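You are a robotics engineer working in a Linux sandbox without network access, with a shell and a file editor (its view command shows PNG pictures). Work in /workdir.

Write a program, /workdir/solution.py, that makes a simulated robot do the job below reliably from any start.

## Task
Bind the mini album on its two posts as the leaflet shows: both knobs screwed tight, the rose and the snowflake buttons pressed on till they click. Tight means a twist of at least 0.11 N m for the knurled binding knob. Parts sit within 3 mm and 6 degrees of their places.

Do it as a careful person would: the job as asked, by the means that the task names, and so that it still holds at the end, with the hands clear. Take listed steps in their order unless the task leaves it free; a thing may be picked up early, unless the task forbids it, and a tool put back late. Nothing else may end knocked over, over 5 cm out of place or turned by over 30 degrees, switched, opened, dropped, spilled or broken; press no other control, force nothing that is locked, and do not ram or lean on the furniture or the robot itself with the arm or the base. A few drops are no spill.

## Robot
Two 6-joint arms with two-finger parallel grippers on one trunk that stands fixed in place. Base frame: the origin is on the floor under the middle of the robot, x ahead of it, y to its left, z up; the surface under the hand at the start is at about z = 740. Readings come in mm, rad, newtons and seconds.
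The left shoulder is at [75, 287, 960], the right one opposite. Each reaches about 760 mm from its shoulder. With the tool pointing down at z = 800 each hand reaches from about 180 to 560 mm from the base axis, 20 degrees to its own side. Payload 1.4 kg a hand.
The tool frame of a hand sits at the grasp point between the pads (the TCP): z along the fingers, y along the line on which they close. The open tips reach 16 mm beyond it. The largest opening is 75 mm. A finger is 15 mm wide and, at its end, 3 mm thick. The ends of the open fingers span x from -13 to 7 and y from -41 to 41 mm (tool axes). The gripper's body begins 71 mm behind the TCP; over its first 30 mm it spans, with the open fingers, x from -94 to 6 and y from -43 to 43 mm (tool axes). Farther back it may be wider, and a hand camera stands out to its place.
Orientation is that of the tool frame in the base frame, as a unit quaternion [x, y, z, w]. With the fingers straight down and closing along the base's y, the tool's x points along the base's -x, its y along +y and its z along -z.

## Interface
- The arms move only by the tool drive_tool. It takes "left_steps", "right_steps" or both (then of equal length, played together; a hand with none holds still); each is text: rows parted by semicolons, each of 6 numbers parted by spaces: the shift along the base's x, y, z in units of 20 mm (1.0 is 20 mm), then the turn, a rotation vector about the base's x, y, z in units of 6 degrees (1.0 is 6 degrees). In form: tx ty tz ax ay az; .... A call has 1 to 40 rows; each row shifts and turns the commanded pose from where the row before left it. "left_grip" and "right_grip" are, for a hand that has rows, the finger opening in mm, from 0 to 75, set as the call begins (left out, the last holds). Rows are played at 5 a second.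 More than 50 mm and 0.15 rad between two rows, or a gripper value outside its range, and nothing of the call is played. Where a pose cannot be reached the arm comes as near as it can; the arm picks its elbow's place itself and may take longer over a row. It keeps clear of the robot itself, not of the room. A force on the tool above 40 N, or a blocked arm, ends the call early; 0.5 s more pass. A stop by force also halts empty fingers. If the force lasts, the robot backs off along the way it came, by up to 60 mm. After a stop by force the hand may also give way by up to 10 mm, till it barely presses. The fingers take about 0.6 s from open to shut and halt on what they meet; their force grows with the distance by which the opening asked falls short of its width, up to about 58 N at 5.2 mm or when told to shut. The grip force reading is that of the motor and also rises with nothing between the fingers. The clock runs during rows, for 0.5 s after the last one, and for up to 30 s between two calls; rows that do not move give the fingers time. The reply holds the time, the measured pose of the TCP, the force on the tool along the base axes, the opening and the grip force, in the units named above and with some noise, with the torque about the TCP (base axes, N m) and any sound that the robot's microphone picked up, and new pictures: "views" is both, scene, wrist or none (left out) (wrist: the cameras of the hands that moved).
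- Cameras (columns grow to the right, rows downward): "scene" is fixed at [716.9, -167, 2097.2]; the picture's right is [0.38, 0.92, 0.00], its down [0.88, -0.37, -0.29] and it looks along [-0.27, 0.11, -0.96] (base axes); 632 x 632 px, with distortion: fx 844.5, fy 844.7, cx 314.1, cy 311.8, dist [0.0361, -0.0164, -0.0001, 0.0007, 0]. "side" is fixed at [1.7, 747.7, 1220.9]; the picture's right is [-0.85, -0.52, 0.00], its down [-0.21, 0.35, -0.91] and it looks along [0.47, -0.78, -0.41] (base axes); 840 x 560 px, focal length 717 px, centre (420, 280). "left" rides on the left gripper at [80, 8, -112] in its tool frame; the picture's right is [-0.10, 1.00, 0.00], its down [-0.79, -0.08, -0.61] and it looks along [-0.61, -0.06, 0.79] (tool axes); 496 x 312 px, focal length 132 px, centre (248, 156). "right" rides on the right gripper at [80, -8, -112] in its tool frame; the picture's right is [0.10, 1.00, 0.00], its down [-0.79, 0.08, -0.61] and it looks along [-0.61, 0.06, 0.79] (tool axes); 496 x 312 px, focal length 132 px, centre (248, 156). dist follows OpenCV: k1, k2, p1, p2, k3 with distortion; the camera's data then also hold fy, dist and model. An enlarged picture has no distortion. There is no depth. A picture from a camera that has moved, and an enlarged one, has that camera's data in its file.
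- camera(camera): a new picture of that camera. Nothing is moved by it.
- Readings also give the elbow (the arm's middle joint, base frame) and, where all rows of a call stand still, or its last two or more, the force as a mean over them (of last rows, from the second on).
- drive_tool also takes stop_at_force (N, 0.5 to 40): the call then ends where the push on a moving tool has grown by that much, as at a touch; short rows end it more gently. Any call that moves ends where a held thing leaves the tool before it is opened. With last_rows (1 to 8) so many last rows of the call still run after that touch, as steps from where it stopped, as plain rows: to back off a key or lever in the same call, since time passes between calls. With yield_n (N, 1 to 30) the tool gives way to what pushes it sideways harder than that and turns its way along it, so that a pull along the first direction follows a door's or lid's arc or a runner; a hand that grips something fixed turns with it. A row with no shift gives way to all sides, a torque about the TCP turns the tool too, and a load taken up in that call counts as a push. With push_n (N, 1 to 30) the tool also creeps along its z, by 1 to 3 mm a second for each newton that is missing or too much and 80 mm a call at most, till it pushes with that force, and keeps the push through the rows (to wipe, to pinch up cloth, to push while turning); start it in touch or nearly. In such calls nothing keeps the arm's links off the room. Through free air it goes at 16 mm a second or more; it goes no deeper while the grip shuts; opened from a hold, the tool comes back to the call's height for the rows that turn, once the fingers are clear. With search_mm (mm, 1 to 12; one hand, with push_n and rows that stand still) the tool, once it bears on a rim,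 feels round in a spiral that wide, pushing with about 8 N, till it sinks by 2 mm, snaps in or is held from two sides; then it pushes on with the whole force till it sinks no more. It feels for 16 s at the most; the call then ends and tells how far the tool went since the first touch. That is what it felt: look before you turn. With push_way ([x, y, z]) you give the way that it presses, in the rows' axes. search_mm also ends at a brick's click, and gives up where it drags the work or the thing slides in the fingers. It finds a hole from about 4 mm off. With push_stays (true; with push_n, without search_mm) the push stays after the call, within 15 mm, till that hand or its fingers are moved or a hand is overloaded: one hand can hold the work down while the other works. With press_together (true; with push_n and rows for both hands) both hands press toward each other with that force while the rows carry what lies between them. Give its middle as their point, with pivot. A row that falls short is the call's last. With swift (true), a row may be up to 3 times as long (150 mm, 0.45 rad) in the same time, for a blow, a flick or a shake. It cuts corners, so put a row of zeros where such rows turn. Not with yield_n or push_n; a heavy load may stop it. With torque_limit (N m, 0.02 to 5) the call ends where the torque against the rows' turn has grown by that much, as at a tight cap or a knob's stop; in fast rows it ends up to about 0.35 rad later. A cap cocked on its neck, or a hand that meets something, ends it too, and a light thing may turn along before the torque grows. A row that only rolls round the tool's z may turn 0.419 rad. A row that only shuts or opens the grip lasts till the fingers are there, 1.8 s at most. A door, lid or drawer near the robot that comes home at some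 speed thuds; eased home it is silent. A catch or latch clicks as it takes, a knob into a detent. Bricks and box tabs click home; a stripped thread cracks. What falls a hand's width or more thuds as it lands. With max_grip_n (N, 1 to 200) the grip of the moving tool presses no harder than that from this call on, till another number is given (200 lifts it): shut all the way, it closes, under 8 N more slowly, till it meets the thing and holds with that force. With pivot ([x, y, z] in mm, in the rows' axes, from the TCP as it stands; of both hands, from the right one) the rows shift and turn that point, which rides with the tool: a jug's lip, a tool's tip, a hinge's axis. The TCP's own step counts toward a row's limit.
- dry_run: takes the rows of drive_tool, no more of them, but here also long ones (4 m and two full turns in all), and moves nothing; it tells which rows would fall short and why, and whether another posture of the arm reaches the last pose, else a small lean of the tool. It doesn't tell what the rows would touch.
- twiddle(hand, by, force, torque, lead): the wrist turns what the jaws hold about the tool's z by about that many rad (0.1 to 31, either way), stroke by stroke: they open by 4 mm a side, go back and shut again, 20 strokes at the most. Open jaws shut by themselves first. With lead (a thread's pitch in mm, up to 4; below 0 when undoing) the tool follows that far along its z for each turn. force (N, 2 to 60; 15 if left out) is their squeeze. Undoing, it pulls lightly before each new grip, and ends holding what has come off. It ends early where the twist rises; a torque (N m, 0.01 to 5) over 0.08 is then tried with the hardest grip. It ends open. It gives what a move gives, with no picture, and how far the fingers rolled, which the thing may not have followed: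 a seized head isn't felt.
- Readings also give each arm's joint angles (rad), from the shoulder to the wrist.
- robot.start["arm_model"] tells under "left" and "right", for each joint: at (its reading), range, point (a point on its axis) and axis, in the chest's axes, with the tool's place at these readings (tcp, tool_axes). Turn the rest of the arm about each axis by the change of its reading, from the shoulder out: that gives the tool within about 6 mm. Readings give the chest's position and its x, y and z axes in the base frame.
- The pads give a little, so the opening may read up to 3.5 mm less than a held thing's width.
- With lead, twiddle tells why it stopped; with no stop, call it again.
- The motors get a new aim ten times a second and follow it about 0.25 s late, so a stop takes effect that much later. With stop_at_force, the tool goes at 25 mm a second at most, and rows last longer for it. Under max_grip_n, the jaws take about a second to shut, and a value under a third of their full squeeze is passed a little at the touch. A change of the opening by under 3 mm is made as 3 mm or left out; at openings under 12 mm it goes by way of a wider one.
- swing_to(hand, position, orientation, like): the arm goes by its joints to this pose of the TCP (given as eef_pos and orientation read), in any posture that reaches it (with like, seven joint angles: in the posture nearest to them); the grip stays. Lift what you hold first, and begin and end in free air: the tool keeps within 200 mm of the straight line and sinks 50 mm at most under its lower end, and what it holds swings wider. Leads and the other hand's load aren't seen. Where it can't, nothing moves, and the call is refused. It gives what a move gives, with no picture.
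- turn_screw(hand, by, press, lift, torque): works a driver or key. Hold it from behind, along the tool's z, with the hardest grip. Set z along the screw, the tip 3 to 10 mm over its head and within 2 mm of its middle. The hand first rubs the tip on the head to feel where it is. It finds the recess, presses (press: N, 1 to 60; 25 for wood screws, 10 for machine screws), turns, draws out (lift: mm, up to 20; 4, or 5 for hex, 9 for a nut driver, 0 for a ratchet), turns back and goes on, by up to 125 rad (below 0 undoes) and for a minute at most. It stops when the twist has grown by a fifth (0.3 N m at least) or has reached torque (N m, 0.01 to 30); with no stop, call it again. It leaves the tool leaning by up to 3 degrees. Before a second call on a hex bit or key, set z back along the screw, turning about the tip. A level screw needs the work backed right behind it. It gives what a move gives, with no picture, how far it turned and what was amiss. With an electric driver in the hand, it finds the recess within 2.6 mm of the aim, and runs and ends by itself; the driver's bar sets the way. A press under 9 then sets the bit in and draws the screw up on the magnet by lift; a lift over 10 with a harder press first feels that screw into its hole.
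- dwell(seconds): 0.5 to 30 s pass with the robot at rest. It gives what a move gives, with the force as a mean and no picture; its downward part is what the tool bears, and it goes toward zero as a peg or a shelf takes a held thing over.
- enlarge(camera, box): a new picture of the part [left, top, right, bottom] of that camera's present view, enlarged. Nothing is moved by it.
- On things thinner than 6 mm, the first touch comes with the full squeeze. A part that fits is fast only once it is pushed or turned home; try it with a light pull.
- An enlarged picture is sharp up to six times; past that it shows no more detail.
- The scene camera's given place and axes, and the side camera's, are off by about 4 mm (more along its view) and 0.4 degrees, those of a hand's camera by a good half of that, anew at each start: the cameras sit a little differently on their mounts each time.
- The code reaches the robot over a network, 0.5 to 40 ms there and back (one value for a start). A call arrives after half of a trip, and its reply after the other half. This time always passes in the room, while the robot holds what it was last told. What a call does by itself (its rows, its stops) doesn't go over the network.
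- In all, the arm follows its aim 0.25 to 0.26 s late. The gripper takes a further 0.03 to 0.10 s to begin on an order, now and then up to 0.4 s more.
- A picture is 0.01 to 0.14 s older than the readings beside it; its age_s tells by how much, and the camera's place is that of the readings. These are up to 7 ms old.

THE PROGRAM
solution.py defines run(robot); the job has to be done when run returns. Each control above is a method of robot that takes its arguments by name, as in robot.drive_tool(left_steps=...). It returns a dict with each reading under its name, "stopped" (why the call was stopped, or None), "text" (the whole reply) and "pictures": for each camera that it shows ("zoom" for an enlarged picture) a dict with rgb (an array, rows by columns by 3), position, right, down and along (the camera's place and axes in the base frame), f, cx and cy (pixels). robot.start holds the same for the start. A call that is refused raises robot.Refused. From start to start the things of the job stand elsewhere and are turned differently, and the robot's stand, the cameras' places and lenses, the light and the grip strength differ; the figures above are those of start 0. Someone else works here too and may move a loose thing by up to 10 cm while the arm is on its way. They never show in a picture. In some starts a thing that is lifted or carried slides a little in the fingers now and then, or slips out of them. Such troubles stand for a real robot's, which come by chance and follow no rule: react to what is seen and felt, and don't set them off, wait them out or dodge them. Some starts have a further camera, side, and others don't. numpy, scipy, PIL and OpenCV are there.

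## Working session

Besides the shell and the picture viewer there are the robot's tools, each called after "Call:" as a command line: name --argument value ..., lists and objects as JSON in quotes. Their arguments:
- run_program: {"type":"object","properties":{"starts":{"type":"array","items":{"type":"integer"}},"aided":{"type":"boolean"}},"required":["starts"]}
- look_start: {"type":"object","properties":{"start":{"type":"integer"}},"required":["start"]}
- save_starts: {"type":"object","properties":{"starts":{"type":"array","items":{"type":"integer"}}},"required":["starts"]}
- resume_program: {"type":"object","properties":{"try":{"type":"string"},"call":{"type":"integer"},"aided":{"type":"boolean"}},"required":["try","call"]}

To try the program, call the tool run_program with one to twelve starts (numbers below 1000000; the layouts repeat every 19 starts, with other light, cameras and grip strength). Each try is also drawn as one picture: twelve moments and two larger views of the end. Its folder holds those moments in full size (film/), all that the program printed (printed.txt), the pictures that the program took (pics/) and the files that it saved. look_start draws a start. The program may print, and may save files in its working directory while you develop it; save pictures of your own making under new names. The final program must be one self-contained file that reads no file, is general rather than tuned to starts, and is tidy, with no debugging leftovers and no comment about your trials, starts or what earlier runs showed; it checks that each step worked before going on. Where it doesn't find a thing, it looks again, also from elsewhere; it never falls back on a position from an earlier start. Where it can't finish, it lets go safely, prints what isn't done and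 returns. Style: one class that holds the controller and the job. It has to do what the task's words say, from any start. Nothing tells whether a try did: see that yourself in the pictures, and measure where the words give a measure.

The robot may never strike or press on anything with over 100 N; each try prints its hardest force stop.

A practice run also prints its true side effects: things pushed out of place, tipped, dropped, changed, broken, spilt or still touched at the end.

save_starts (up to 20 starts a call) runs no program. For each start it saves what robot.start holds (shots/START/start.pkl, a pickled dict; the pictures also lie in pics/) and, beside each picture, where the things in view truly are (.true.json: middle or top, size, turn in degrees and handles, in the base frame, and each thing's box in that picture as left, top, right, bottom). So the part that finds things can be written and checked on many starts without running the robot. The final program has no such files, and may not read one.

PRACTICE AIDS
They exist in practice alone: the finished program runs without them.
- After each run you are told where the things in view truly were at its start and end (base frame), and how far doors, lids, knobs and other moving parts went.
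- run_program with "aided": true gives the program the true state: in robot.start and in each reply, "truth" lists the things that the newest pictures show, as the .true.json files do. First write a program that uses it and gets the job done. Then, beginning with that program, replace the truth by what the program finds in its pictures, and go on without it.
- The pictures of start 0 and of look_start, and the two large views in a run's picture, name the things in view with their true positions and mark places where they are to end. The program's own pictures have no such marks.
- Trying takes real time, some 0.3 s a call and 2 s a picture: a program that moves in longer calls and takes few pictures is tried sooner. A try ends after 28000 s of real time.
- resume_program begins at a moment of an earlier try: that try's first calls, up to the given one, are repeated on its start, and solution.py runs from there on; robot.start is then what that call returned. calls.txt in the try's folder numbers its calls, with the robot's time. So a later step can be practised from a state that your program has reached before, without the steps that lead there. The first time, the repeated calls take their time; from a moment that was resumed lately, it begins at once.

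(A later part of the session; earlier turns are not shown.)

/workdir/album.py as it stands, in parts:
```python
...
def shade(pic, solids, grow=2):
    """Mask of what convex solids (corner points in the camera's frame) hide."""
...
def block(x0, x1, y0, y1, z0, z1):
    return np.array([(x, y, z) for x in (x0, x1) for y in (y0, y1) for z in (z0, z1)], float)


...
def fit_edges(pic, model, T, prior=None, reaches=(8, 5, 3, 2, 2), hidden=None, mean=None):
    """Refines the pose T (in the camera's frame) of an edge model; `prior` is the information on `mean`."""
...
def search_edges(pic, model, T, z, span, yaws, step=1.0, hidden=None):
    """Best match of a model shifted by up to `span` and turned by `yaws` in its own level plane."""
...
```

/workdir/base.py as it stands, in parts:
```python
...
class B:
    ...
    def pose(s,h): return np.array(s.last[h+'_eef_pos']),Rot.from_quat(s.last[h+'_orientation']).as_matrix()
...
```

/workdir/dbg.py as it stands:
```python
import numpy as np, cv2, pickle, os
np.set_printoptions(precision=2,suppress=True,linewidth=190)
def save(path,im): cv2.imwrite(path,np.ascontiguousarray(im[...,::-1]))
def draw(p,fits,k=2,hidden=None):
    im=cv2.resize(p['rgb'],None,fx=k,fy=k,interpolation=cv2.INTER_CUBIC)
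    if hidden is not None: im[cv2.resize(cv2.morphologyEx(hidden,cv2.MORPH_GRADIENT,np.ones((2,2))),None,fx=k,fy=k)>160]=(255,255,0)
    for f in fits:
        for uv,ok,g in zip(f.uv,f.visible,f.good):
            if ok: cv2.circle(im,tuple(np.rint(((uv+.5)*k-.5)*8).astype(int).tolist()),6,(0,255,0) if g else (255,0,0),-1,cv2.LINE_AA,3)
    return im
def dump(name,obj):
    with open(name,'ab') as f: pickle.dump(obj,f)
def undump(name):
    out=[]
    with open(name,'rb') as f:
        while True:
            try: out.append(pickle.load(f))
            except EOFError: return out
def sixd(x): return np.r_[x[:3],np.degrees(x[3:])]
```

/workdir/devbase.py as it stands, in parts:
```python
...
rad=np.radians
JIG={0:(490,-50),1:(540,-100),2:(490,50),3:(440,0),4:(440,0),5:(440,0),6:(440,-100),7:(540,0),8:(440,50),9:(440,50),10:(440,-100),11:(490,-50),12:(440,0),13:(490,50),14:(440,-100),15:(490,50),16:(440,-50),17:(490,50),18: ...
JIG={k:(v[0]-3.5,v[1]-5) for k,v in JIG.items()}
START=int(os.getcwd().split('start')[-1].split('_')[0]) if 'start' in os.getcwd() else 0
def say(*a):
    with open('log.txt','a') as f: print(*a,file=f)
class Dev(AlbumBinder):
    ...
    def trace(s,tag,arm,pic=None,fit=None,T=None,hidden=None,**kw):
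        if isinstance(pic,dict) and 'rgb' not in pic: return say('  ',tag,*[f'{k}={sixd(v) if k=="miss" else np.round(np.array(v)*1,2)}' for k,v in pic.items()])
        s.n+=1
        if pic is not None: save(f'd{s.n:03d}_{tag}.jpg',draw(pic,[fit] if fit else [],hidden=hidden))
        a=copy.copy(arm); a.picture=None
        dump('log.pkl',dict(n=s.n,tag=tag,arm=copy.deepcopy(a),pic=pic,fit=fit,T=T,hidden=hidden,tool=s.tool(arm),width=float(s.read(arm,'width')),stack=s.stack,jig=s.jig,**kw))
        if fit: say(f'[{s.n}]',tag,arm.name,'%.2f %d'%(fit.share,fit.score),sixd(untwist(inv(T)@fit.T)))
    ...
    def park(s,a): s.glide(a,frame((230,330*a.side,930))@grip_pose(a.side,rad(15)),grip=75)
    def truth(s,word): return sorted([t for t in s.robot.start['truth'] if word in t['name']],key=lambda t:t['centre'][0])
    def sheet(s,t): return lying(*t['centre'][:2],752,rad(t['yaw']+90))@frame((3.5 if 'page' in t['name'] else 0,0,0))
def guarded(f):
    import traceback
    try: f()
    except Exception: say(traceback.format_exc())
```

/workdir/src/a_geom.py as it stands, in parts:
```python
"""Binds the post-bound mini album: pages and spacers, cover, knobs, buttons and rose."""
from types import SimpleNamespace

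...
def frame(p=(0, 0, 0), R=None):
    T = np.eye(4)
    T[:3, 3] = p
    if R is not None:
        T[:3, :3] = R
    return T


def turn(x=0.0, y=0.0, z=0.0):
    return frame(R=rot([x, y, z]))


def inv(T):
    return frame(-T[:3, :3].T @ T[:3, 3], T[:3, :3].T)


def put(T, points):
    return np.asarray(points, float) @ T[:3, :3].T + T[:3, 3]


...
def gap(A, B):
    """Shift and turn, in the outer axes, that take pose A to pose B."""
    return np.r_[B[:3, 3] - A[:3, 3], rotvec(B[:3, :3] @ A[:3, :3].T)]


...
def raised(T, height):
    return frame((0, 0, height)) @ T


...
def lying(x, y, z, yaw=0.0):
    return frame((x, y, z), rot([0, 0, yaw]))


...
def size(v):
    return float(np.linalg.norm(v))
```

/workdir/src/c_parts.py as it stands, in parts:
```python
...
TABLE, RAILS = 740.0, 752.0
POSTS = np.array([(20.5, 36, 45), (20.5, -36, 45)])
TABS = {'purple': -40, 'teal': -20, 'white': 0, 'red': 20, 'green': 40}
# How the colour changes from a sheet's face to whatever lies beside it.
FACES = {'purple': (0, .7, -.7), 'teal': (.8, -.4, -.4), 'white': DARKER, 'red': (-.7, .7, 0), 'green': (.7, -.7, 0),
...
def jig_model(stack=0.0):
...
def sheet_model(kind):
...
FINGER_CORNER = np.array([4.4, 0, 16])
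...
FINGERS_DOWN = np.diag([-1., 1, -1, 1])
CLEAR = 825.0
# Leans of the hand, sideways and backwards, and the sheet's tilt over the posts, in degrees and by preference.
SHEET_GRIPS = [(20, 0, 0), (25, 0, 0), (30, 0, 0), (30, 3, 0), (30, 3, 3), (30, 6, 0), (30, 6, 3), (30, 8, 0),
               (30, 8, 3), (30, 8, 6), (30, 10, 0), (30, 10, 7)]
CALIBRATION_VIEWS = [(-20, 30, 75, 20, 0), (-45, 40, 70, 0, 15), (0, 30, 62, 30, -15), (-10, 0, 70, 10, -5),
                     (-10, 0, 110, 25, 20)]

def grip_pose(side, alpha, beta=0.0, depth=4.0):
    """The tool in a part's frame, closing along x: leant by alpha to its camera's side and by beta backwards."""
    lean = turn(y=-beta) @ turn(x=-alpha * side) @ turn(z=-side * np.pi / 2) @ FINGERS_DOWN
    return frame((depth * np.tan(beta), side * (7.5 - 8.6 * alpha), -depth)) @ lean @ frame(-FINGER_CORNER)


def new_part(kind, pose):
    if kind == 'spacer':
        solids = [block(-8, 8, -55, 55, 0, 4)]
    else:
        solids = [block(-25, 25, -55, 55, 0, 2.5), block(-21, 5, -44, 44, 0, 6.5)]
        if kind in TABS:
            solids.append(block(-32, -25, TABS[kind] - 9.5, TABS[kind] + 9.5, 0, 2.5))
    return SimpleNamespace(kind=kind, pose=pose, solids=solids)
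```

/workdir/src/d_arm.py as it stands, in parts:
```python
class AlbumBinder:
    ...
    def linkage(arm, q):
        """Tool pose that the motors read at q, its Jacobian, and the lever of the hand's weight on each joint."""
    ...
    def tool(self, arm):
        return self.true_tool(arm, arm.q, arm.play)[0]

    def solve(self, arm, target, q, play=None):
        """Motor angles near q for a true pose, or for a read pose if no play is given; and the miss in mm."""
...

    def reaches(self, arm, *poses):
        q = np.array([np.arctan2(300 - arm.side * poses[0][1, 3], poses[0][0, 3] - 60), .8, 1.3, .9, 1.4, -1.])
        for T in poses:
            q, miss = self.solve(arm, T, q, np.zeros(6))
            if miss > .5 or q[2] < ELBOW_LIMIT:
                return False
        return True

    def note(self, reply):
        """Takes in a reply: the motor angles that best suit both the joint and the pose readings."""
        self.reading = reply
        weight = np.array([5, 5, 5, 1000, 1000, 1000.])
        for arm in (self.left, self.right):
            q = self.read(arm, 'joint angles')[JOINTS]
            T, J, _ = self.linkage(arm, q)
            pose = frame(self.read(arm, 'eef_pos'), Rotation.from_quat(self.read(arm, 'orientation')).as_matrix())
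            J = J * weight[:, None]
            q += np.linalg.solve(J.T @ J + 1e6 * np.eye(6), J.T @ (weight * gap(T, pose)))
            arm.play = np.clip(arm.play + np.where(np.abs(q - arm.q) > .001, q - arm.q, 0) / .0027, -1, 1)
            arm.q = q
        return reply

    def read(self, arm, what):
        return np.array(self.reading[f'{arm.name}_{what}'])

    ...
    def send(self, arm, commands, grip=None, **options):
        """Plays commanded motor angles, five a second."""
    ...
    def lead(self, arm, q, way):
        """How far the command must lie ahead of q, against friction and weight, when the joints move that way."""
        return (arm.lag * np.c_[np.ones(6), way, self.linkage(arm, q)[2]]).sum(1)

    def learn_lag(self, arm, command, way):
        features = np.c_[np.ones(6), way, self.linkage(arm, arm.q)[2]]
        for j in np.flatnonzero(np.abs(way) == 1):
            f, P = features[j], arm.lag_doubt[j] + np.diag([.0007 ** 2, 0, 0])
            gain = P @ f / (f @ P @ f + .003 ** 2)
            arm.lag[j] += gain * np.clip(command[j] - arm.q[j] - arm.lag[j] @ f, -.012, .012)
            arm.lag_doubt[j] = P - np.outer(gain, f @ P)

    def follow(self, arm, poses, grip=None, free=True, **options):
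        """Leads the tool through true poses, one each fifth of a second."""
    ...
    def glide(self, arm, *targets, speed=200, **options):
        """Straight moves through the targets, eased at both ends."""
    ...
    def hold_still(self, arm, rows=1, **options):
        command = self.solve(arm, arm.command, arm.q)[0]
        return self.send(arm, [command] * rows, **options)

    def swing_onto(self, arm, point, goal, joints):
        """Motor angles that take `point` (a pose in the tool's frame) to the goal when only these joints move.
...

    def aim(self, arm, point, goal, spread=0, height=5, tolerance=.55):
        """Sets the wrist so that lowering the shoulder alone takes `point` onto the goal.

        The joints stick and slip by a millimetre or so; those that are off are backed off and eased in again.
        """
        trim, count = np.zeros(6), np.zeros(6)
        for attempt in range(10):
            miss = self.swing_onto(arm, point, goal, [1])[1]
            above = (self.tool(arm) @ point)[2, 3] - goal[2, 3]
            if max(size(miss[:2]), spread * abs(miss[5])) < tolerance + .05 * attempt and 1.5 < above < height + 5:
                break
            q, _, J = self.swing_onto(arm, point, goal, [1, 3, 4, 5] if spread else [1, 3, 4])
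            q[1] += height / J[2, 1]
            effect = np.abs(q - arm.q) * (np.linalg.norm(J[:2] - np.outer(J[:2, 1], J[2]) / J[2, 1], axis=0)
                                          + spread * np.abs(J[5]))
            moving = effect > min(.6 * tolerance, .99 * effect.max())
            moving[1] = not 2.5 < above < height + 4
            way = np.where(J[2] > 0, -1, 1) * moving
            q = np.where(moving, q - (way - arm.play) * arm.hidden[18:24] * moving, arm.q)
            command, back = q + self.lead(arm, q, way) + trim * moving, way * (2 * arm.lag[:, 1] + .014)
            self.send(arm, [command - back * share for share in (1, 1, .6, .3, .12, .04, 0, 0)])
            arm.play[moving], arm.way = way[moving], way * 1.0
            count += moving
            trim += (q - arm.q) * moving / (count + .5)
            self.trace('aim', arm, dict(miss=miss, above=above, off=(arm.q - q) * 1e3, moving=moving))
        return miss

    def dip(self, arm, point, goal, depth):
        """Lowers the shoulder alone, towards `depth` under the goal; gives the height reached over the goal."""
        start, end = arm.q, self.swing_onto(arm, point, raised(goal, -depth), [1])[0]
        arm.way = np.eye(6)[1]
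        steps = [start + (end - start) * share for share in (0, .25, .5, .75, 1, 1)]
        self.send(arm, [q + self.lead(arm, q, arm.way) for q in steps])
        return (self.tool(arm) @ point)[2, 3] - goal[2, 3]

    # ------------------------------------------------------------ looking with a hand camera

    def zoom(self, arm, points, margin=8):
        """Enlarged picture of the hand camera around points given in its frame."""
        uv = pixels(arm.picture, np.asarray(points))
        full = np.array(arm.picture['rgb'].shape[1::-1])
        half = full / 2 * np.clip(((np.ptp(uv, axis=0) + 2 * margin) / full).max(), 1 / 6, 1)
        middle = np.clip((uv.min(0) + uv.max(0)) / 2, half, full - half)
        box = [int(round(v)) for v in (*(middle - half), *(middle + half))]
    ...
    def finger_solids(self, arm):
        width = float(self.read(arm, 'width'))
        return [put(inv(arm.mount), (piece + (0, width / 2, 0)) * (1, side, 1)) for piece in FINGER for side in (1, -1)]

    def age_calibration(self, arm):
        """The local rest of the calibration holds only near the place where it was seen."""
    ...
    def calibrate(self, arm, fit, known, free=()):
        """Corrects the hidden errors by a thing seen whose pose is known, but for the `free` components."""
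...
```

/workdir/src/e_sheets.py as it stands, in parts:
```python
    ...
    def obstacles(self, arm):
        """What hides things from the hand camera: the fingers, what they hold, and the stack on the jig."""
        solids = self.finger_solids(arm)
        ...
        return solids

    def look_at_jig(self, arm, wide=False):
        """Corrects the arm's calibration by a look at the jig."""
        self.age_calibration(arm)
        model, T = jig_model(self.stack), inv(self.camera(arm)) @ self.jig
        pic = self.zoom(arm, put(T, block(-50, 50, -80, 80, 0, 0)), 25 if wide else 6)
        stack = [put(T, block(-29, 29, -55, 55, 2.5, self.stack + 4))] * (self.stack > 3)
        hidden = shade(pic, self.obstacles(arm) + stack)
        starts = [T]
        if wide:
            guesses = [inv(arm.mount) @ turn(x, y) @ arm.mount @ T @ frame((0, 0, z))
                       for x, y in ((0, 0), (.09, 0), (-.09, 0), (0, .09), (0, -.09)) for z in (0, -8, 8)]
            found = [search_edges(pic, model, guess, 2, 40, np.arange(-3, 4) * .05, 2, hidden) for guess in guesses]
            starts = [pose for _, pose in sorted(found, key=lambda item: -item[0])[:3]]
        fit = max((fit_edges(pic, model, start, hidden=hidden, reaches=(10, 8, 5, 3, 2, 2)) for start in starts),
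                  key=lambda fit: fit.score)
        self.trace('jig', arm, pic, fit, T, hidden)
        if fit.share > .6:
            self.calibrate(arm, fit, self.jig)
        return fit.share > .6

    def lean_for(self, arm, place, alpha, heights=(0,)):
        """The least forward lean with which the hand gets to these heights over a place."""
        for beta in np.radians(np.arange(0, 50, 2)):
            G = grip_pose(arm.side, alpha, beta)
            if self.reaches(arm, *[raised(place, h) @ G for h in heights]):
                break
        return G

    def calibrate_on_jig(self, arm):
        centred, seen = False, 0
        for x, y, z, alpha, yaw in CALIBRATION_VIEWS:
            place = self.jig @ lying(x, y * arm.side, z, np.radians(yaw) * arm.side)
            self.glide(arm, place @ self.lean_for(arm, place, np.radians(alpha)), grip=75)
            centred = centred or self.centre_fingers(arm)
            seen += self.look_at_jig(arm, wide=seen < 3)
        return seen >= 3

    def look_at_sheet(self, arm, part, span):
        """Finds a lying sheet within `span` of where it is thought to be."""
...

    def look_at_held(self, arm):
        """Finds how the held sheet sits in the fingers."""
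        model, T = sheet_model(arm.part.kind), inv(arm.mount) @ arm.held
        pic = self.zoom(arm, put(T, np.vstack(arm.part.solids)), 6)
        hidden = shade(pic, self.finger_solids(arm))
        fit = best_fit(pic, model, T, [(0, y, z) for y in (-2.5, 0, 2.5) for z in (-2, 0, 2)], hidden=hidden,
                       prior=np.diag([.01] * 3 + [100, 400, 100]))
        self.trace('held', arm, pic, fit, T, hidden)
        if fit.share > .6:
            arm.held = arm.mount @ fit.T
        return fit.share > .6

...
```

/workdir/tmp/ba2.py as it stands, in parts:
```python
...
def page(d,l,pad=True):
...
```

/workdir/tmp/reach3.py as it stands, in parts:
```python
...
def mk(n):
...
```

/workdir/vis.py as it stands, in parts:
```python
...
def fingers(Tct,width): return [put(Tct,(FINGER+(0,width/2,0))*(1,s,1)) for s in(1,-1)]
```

View /workdir/tmp/a.png

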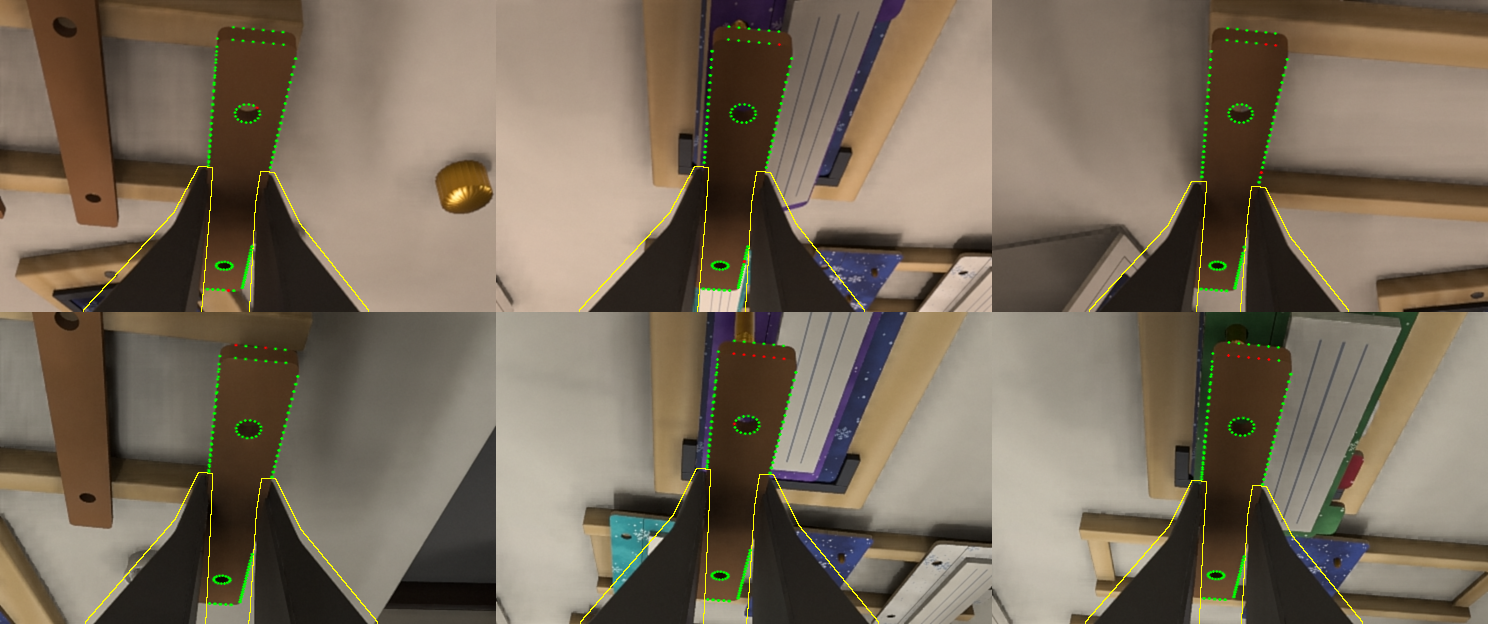

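```bash
cd /workdir && python - <<'EOF'
p='/workdir/src/c_parts.py'; s=open(p).read()
i=s.index("# Leans of the hand, sideways"); j=s.index("CALIBRATION_VIEWS =")
s=s[:i]+s[j:]
i=s.index("def grip_pose("); j=s.index("def new_part(")
s=s[:i]+'''def grip_pose(side, alpha, beta=0.0, at=(0, 0, -4)):
    """The tool in a part's frame, closing along x and leant by alpha to its camera's side and by beta backwards.

    The fingers' lowest corners are as deep as `at`, and their faces are centred on it.
    """
    lean = turn(y=-beta) @ turn(x=-alpha * side) @ turn(z=-side * np.pi / 2) @ FINGERS_DOWN
    return frame(np.add(at, (0, side * (7.5 - 8.6 * alpha), 0))) @ lean @ frame(-FINGER_CORNER)


def sheet_grip(part, side, alpha, beta, tip, stack):
    """A grip across a sheet, or None if the table or the stack is in its way.

    Leant far back, the hand takes a page between its near edge and its pad, with the far finger on the page.
    `release` is the height of the holes at which the near finger comes down on what lies below.
    """
    spacer, sine = part.kind == 'spacer', np.sin(beta)
    by_pad = beta > .15 and part.kind in TABS
    near = -8 if spacer else -32 if part.kind == 'white' else -25
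    far, top = (8, 4) if spacer else (5, 6.5) if by_pad else (25, 2.5)
    width = (far - near) * np.cos(beta) + top * sine
    room = top + part.pose[2, 3] - TABLE - (width + 5) * sine
    overlap = min(room, 4 if by_pad else top + (4 if beta < .06 and not spacer else 1.5))
    drop = overlap - top + width * sine + (HOLES[part.kind] - near) * np.sin(tip)
    release = stack + max(drop + (4 if spacer else -4 if stack > 3 else 0), 1.5 + 38 * np.sin(tip) * (not spacer))
    if overlap < min(3, top) - .01 or release > POSTS[0, 2] - 5:
        return None
    at = (far + overlap * np.tan(beta) - width / 2 * np.cos(beta), {'teal': 4, 'red': -4}.get(part.kind, 0),
          top - overlap - width / 2 * sine)
    return SimpleNamespace(pose=grip_pose(side, alpha, beta, at), width=width, tip=tip, release=release,
                           press=2.5 if by_pad or overlap == room else 0, by_pad=by_pad, leans=(alpha, beta, tip))


'''+s[j:]
s=s.replace("# How the colour changes from","HOLES = {'spacer': 0, 'cover': 17, **dict.fromkeys(TABS, 17)}\n# How the colour changes from")
open(p,'w').write(s)

p='/workdir/src/d_arm.py'; s=open(p).read()
i=s.index("    def reaches(self"); j=s.index("    def note(self")
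s=s[:i]+'''    def elbow(self, arm, *poses):
        """The least bend of the elbow over these poses; zero if one is out of reach."""
        q = np.array([np.arctan2(300 - arm.side * poses[0][1, 3], poses[0][0, 3] - 60), .8, 1.3, .9, 1.4, -1.])
        bends = []
        for T in poses:
            q, miss = self.solve(arm, T, q, np.zeros(6))
            if miss > .5:
                return 0
            bends.append(q[2])
        return min(bends)

'''+s[j:]
s=s.replace("""        features = np.c_[np.ones(6), way, self.linkage(arm, arm.q)[2]]
""","""        _, J, lever = self.linkage(arm, arm.q)
        features, scatter = np.c_[np.ones(6), way, lever], np.linalg.norm(np.linalg.pinv(J)[:, :3], axis=1)
""").replace("gain = P @ f / (f @ P @ f + .003 ** 2)","gain = P @ f / (f @ P @ f + .003 ** 2 + scatter[j] ** 2)")
i=s.index("        trim, count = np.zeros(6), np.zeros(6)"); j=s.index("    # ------------------------------------------------------------ looking with a hand camera")
s=s[:i]+'''        posture = self.solve(arm, raised(goal, height) @ inv(point), arm.q, arm.play)[0]
        trim, count = np.zeros(6), np.zeros(6)
        for attempt in range(9):
            miss = self.swing_onto(arm, point, goal, [1])[1]
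            above = (self.tool(arm) @ point)[2, 3] - goal[2, 3]
            if max(size(miss[:2]), spread * abs(miss[5])) < tolerance + .07 * attempt and 1.5 < above < height + 5:
                break
            q, _, J = self.swing_onto(arm, point, goal, [1, 3, 4, 5] if spread else [1, 3, 4])
            q[1] += height / J[2, 1]
            effect = np.abs(q - arm.q) * (np.linalg.norm(J[:2] - np.outer(J[:2, 1], J[2]) / J[2, 1], axis=0)
                                          + spread * np.abs(J[5]))
            moving = effect > min(.6 * tolerance, .99 * effect.max())
            moving[1] = not 3 < above < height + 4
            way = np.where(J[2] > 0, -1, 1) * moving
            q = np.where(moving, q - (way - arm.play) * arm.hidden[18:24], np.clip(arm.q, posture - .008, posture + .008))
            command, back = q + self.lead(arm, q, way) + trim * moving, way * (2 * arm.lag[:, 1] + .014)
            self.send(arm, [command - back * share for share in (1, 1, .6, .3, .12, .04, 0, 0)])
            arm.play[moving], arm.way = way[moving], way * 1.0
            count += moving
            trim += np.clip(q - arm.q, -.008, .008) * moving / (count + 1.5)
            self.trace('aim', arm, dict(miss=miss, above=above, off=(arm.q - q) * 1e3, moving=moving))
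        return self.swing_onto(arm, point, goal, [1])[1]

    def dip(self, arm, point, goal, depth):
        """Lowers the shoulder alone, towards `depth` under the goal; gives the height reached over the goal."""
        start, end = arm.q, self.swing_onto(arm, point, raised(goal, -depth), [1])[0]
        arm.way = np.eye(6)[1]
        steps = [start + (end - start) * share for share in (.3, .65, 1, 1)]
        self.send(arm, [q + self.lead(arm, q, arm.way) for q in steps])
        return (self.tool(arm) @ point)[2, 3] - goal[2, 3]

'''+s[j:]
s=s.replace("height=5, tolerance=.55","height=6, tolerance=.55")
open(p,'w').write(s)

p='/workdir/src/e_sheets.py'; s=open(p).read()
s=s.replace("            if self.reaches(arm, *[raised(place, h) @ G for h in heights]):","            if self.elbow(arm, *[raised(place, h) @ G for h in heights]) > .7:")
i=s.index("    def look_at_jig("); j=s.index("    def lean_for(")
s=s[:i]+'''    def look_at_jig(self, arm, lost=False):
        """Corrects the arm's calibration by a look at the jig."""
        self.age_calibration(arm)
        model, T = jig_model(self.stack), inv(self.camera(arm)) @ self.jig
        pic = self.zoom(arm, put(T, block(-50, 50, -80, 80, 0, 0)), 25 if lost else 6)
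        stack = [put(T, block(-29, 29, -55, 55, 2.5, self.stack + 4))] * (self.stack > 3)
        hidden = shade(pic, self.obstacles(arm) + stack)
        leans = ((0, 0), (.09, 0), (-.09, 0), (0, .09), (0, -.09)) if lost else ((0, 0),)
        guesses = [inv(arm.mount) @ turn(x, y) @ arm.mount @ T @ frame((0, 0, z))
                   for x, y in leans for z in ((0, -8, 8) if lost else (0, -4, 4))]
        span, yaws = (40, np.arange(-3, 4) * .05) if lost else (10, (-.02, 0, .02))
        found = [search_edges(pic, model, guess, 2, span, yaws, 2 if lost else 1, hidden) for guess in guesses]
        starts = [T] + [pose for _, pose in sorted(found, key=lambda item: -item[0])[:3]]
        fit = max((fit_edges(pic, model, start, hidden=hidden, reaches=(8, 5, 3, 2, 2)) for start in starts),
                  key=lambda fit: fit.score)
        self.trace('jig', arm, pic, fit, T, hidden)
        seen = fit.share > .7 and fit.score > 30
        if seen:
            self.calibrate(arm, fit, self.jig)
        return seen

'''+s[j:]
s=s.replace("wide=seen < 3","lost=seen < 3")
i=s.index("    def look_at_held(")
s=s[:i]+'''    def look_at_held(self, arm, afresh=False):
        """Finds how the held sheet sits in the fingers. Its distance is told well only against the bare table."""
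        model, T = sheet_model(arm.part.kind), inv(arm.mount) @ arm.held
        pic = self.zoom(arm, put(T, np.vstack(arm.part.solids)), 6)
        hidden, prior = shade(pic, self.finger_solids(arm)), np.diag([.01] * 3 + [100, 100, 100])
        sight = inv(T)[:3, 3] / size(T[:3, 3])
        prior[:3, :3] += np.outer(sight, sight) * (.5 if afresh else 100)
        starts = [T @ frame((0, y, z)) for y, z in ((0, 0), (-2, 2), (2, -2), (-2, -2), (2, 2), (0, 5), (0, -5))]
        starts += [T @ turn(x, y) for x, y in ((.08, 0), (-.08, 0), (0, -.15), (0, -.3))]
        fits = [fit_edges(pic, model, start, prior, hidden=hidden, mean=T) for start in starts]
        fit = max(fits, key=lambda fit: fit.score + 2 * (fit is fits[0]))
        self.trace('held', arm, pic, fit, T, hidden)
        if fit.share > .7:
            arm.held = arm.mount @ fit.T
        return fit.share > .7

    def hover(self, arm, part, height, grip):
        """Travels, clear of the posts, to where the hand camera sees a part well."""
        view = raised(part.pose, height) @ self.lean_for(arm, part.pose, .3, [height])
        self.travel(arm, view, grip=grip)

    def travel(self, arm, target, **options):
        here = self.tool(arm)
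        corners = [T if T[2, 3] > CLEAR else raised(T, CLEAR - T[2, 3]) for T in (here, target)]
        return self.glide(arm, *corners, target, **options)

    def camera_clear(self, arm, tool):
        """Whether the hand camera stays above the album and whatever stands beside the work."""
        camera = (tool @ arm.mount)[:3, 3]
        over_jig = (np.abs(put(inv(self.jig), camera)[:2]) < (65, 90)).all()
        return camera[2] > (830 if over_jig else 816 if abs(camera[1]) > 320 else 795)

    def plan_sheet_grip(self, arm, part, onto=None):
        """The most upright grip that reaches the sheet, and the posts or another place, with the elbow well bent."""
        best, options = None, []
        for alpha, beta, tip in product((20, 25, 30, 35), (0, 3, 6, 8, 12, 16, 20, 24), (0, 3, 6)[:1 if onto is not None else 3]):
            grip = sheet_grip(part, arm.side, *np.radians((alpha, beta, tip)), self.stack if onto is None else 0)
            if grip:
                grip.cost = ((alpha - 20) / 8) ** 2 + beta / 4 + 2 * grip.by_pad + tip / 1.5
                options.append(grip)
        for grip in sorted(options, key=lambda grip: grip.cost):
            if best and grip.cost > best.cost:
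                break
            over = self.jig @ frame(POSTS.mean(0) + (0, 0, 8)) @ turn(y=-grip.tip) @ frame((-HOLES[part.kind], 0, 0))
            taking, giving = part.pose @ grip.pose, (over if onto is None else onto) @ grip.pose
            bends = self.elbow(arm, taking, raised(taking, 15)), self.elbow(arm, giving)
            grip.cost += 50 * max(0, .8 - bends[0]) ** 2 + 50 * max(0, (1.05 if onto is None else .8) - bends[1]) ** 2
            grip.bends = bends
            if min(bends) > .45 and self.camera_clear(arm, taking) and (not best or grip.cost < best.cost):
                best = grip
        if best:
            self.trace('plan', arm, dict(leans=np.degrees(best.leans), cost=best.cost, bends=best.bends, release=best.release))
        return best

    def take_sheet(self, arm, part, grip):
        self.glide(arm, raised(part.pose, 15) @ grip.pose, grip=grip.width + 14)
        self.look_at_sheet(arm, part, 6)
        target = raised(part.pose, -grip.press) @ grip.pose
        self.glide(arm, target, speed=60, free=False)
        self.trace('down', arm, dict(miss=gap(target, self.tool(arm))))
        self.hold_still(arm, 3, grip=0, max_grip_n=32)
        self.trace('shut', arm, dict(miss=gap(target, self.tool(arm)), w=self.read(arm, 'width') - grip.width))
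        held = inv(self.tool(arm)) @ part.pose
        arm.part, arm.held = part, frame((0, inv(grip.pose)[1, 3] - held[1, 3], 0)) @ held
        self.glide(arm, raised(self.tool(arm), 30), speed=100)
        return self.look_at_held(arm, afresh=True)

    def thread_sheet(self, arm, grip):
        """Puts the held sheet's holes over the posts and takes it down; gives how high it is left above its goal."""
        holes, depth = frame((HOLES[arm.part.kind], 0, 0)), POSTS[0, 2] - grip.release
        tips = self.jig @ frame(POSTS.mean(0)) @ turn(y=-grip.tip)

        def over(height, shift=(0, 0)):
            return frame((*shift, height)) @ tips @ inv(arm.held @ holes)

        def offset():
            return (self.tool(arm) @ arm.held @ holes - tips)[:3, 3]

        self.travel(arm, over(16))
        for attempt in range(14):
            self.look_at_held(arm)
            self.glide(arm, over(7), speed=60)
            if not self.look_at_jig(arm):
                self.look_at_jig(arm, lost=True)
            miss = self.aim(arm, arm.held @ holes, tips, spread=36)
            z = self.dip(arm, arm.held @ holes, tips, 6)
            self.trace('dip', arm, dict(miss=miss, z=z))
            if z < -2:
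                shift, caught = np.zeros(2), 0
                while caught < (4 if z < -5 else 2) and z > 2.5 - depth:
                    goal = max(-depth, z - (7 if z > -12 else 40))
                    if caught:
                        shift = np.clip(shift - .6 * offset()[:2], -2, 2)
                        self.follow(arm, [over(goal + 1.5, shift + 1.2 * np.array([np.cos(a), np.sin(a)]) * (a < 9))
                                          for a in np.arange(11)], free=False)
                    else:
                        self.glide(arm, over(goal, shift), speed=40, free=False)
                    caught, z = (caught + 1) * (offset()[2] > goal + 3), offset()[2]
                    self.trace('deeper', arm, dict(offset=offset(), goal=goal, z=z))
                if z < -min(5.5, depth - 2):
                    return z + depth
            self.glide(arm, over(14), speed=60, free=False)
        return None

    def let_go(self, arm, rise=35):
        """Takes the load off the arm, opens the fingers and lifts the hand."""
        here = self.tool(arm)
        arm.way = np.zeros(6)
        self.send(arm, [arm.q + self.lead(arm, arm.q, arm.way)] * 2)
        self.hold_still(arm, 2, grip=self.read(arm, 'width') + 11)
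        arm.held = arm.part = None
        self.glide(arm, raised(here, rise), speed=100, free=False)
'''
open(p,'w').write(s)
p='/workdir/src/a_geom.py'; s=open(p).read()
s=s.replace("from types import","from itertools import product\nfrom types import")
open(p,'w').write(s)
EOF
cat > solution.py <<'EOF'
import sys; sys.path.insert(0,'/workdir')
from devbase import *
class X(Dev):
    def job(s):
        s.jig=lying(*JIG[START%19],752); L,R=s.left,s.right
        for a in (L,R): s.park(a)
        for a in (R,L):
            s.calibrate_on_jig(a); s.park(a)
        spacers=[new_part('spacer',s.sheet(t)) for t in s.truth('spacer')][::-1]
        order=[]; free=[]
        for k,sp in zip(('purple','teal','white','red','green'),spacers): order+=[new_part(k,s.sheet(s.truth(k)[0])),sp]
        order.append(new_part('cover',s.sheet(s.truth('cover')[0])))
        rest=lambda a: s.glide(a,raised(s.tool(a),25),frame((330,280*a.side,900))@grip_pose(a.side,rad(15)))
        for part in order:
            sp=part.kind=='spacer'; a=R if sp else L
            say('=====',part.kind,'t=%.0f'%s.reading['t'])
            seat=s.jig@frame((20.5 if sp else 3.5,0,s.stack))
            s.hover(a,part,55,40 if sp else 72); s.look_at_sheet(a,part,18)
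            g=s.plan_sheet_grip(a,part)
            if g is None and not sp:
                place=min(free,key=lambda P:P[1,3]+P[0,3]); say('relay')
                g=s.plan_sheet_grip(a,part,place); s.take_sheet(a,part,g); s.glide(a,raised(place,25)@inv(a.held),raised(place,2)@inv(a.held)); s.let_go(a); rest(a)
                a=R; part.pose=place; s.hover(a,part,55,72); s.look_at_sheet(a,part,18); g=s.plan_sheet_grip(a,part)
            if not sp: free.append(part.pose)
            s.take_sheet(a,part,g)
            left=s.thread_sheet(a,g); say('left',left)
            if left is None: say('FAILED'); return
            s.let_go(a)
            s.stack+=4 if sp else 2.5
            s.look_at_jig(a)
            T0=inv(s.camera(a))@seat; pic=s.zoom(a,put(T0,block(-35,35,-60,60,0,42)),3); hid=shade(pic,s.finger_solids(a))
            f=fit_edges(pic,sheet_model(part.kind),T0,np.diag([1,1,1,1e4,1e3,1e3]),(4,3,2),hid); s.trace('seated',a,pic,f,T0,hid,kind=part.kind)
            rest(a)
def run(robot): guarded(X(robot).job)
EOF
python build.py && cat > tmp/plan_test.py <<'EOF'
import sys,time; sys.path.insert(0,'/workdir'); sys.path.insert(0,'/workdir/tmp')
from reach3 import *
for n in (1,7,0,14,17):
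    s=mk(n); s.jig=lying(*JIG[n],752); tr=dev.truth(n); out=[]; t0=time.time()
    sp=sorted([t for t in tr if 'spacer' in t['name']],key=lambda t:-t['centre'][0])
    for i,k in enumerate(('purple','spacer','teal','spacer','white','spacer','red','spacer','green','spacer','cover')):
        try: t=sp[min(i//2,len(sp)-1)] if k=='spacer' else [t for t in tr if k in t['name']][0]
        except IndexError: s.stack+=2.5; continue
        g=s.plan_sheet_grip(s.right if k=='spacer' else s.left,new_part(k,Dev.sheet(None,t))); s.stack+=4 if k=='spacer' else 2.5
        out.append(k[:3]+(' None' if g is None else ' %d/%d/%d q%.1f,%.1f r%d'%(*np.degrees(g.leans).round(),*g.bends,g.release)))
    print(n,' | '.join(out),'%.1fs'%(time.time()-t0))
EOF
python tmp/plan_test.py
```

```text
1 pur 25/24/0 q2.0,0.9 r12 | spa 20/16/0 q0.7,1.3 r15 | tea 25/24/0 q1.1,1.0 r14 | spa 20/8/0 q0.8,1.0 r19 | whi 30/20/0 q2.1,1.0 r21 | spa 20/6/0 q1.2,1.0 r25 | red 25/24/0 q1.5,0.9 r27 | spa 20/6/0 q1.6,1.0 r31 | gre 25/24/0 q2.4,0.9 r34 | spa 20/6/0 q1.8,1.0 r38 | cov None 31.2s
7 pur 30/8/0 q1.5,1.0 r10 | spa 20/20/0 q0.8,1.1 r16 | tea 20/12/0 q0.7,1.0 r10 | spa 25/12/0 q0.9,0.9 r20 | whi 25/8/0 q1.9,0.9 r20 | spa 25/12/0 q1.4,0.9 r26 | red 30/8/0 q0.7,1.0 r26 | spa 25/12/0 q1.7,0.9 r33 | gre 30/8/0 q2.0,1.0 r32 | spa 25/12/0 q1.9,0.9 r39 | cov 30/8/0 q1.3,1.0 r39 17.6s
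0 pur 25/6/0 q2.1,1.0 r9 | spa 20/0/0 q1.0,1.0 r10 | tea 25/6/0 q1.5,1.0 r11 | spa 20/0/0 q1.3,1.0 r17 | whi 25/6/0 q2.4,1.0 r18 | spa 20/0/0 q1.6,1.0 r23 | red 25/8/0 q1.7,1.0 r26 | spa 20/0/0 q1.9,1.0 r30 | gre 25/6/0 q2.5,1.0 r31 | spa 20/0/0 q2.1,1.0 r36 | cov 25/6/0 q2.0,1.0 r37 1.8s
14 pur 30/0/0 q1.0,1.0 r6 | spa 20/0/0 q1.1,1.5 r10 | tea 25/3/0 q1.1,1.0 r11 | spa 20/0/0 q1.4,1.5 r17 | whi 25/3/0 q2.1,1.0 r18 | spa 20/0/0 q1.7,1.5 r23 | red 20/16/0 q0.8,1.2 r23 | spa 20/0/0 q2.0,1.5 r30 | gre 30/0/0 q1.7,1.0 r30 | spa 20/0/0 q2.2,1.5 r36 | cov 30/0/0 q1.6,1.0 r36 4.3s
17 pur 20/0/0 q1.0,1.1 r6 | spa 25/8/0 q1.2,0.9 r12 | tea 20/0/0 q0.9,1.1 r10 | spa 25/8/0 q1.5,0.9 r19 | whi 20/0/0 q2.1,1.1 r17 | spa 25/8/0 q1.8,0.9 r25 | red 20/12/0 q0.8,1.5 r23 | spa 25/8/0 q2.0,0.9 r32 | gre 20/0/0 q1.7,1.1 r30 | spa 25/8/0 q2.2,0.9 r38 | cov 20/0/0 q1.6,1.1 r36 3.8s
```

```bash
cd /workdir && ls && wc -l src/*.py solution.py devbase.py
```

```text
__pycache__
album.py
base.py
build.py
dbg.py
dev.py
devbase.py
kin.py
mont.py
pics
runs
shots
solution.py
src
start0
tmp
vis.py
   80 src/a_geom.py
  182 src/b_pic.py
  112 src/c_parts.py
  262 src/d_arm.py
  186 src/e_sheets.py
   34 solution.py
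   27 devbase.py
  883 total
```

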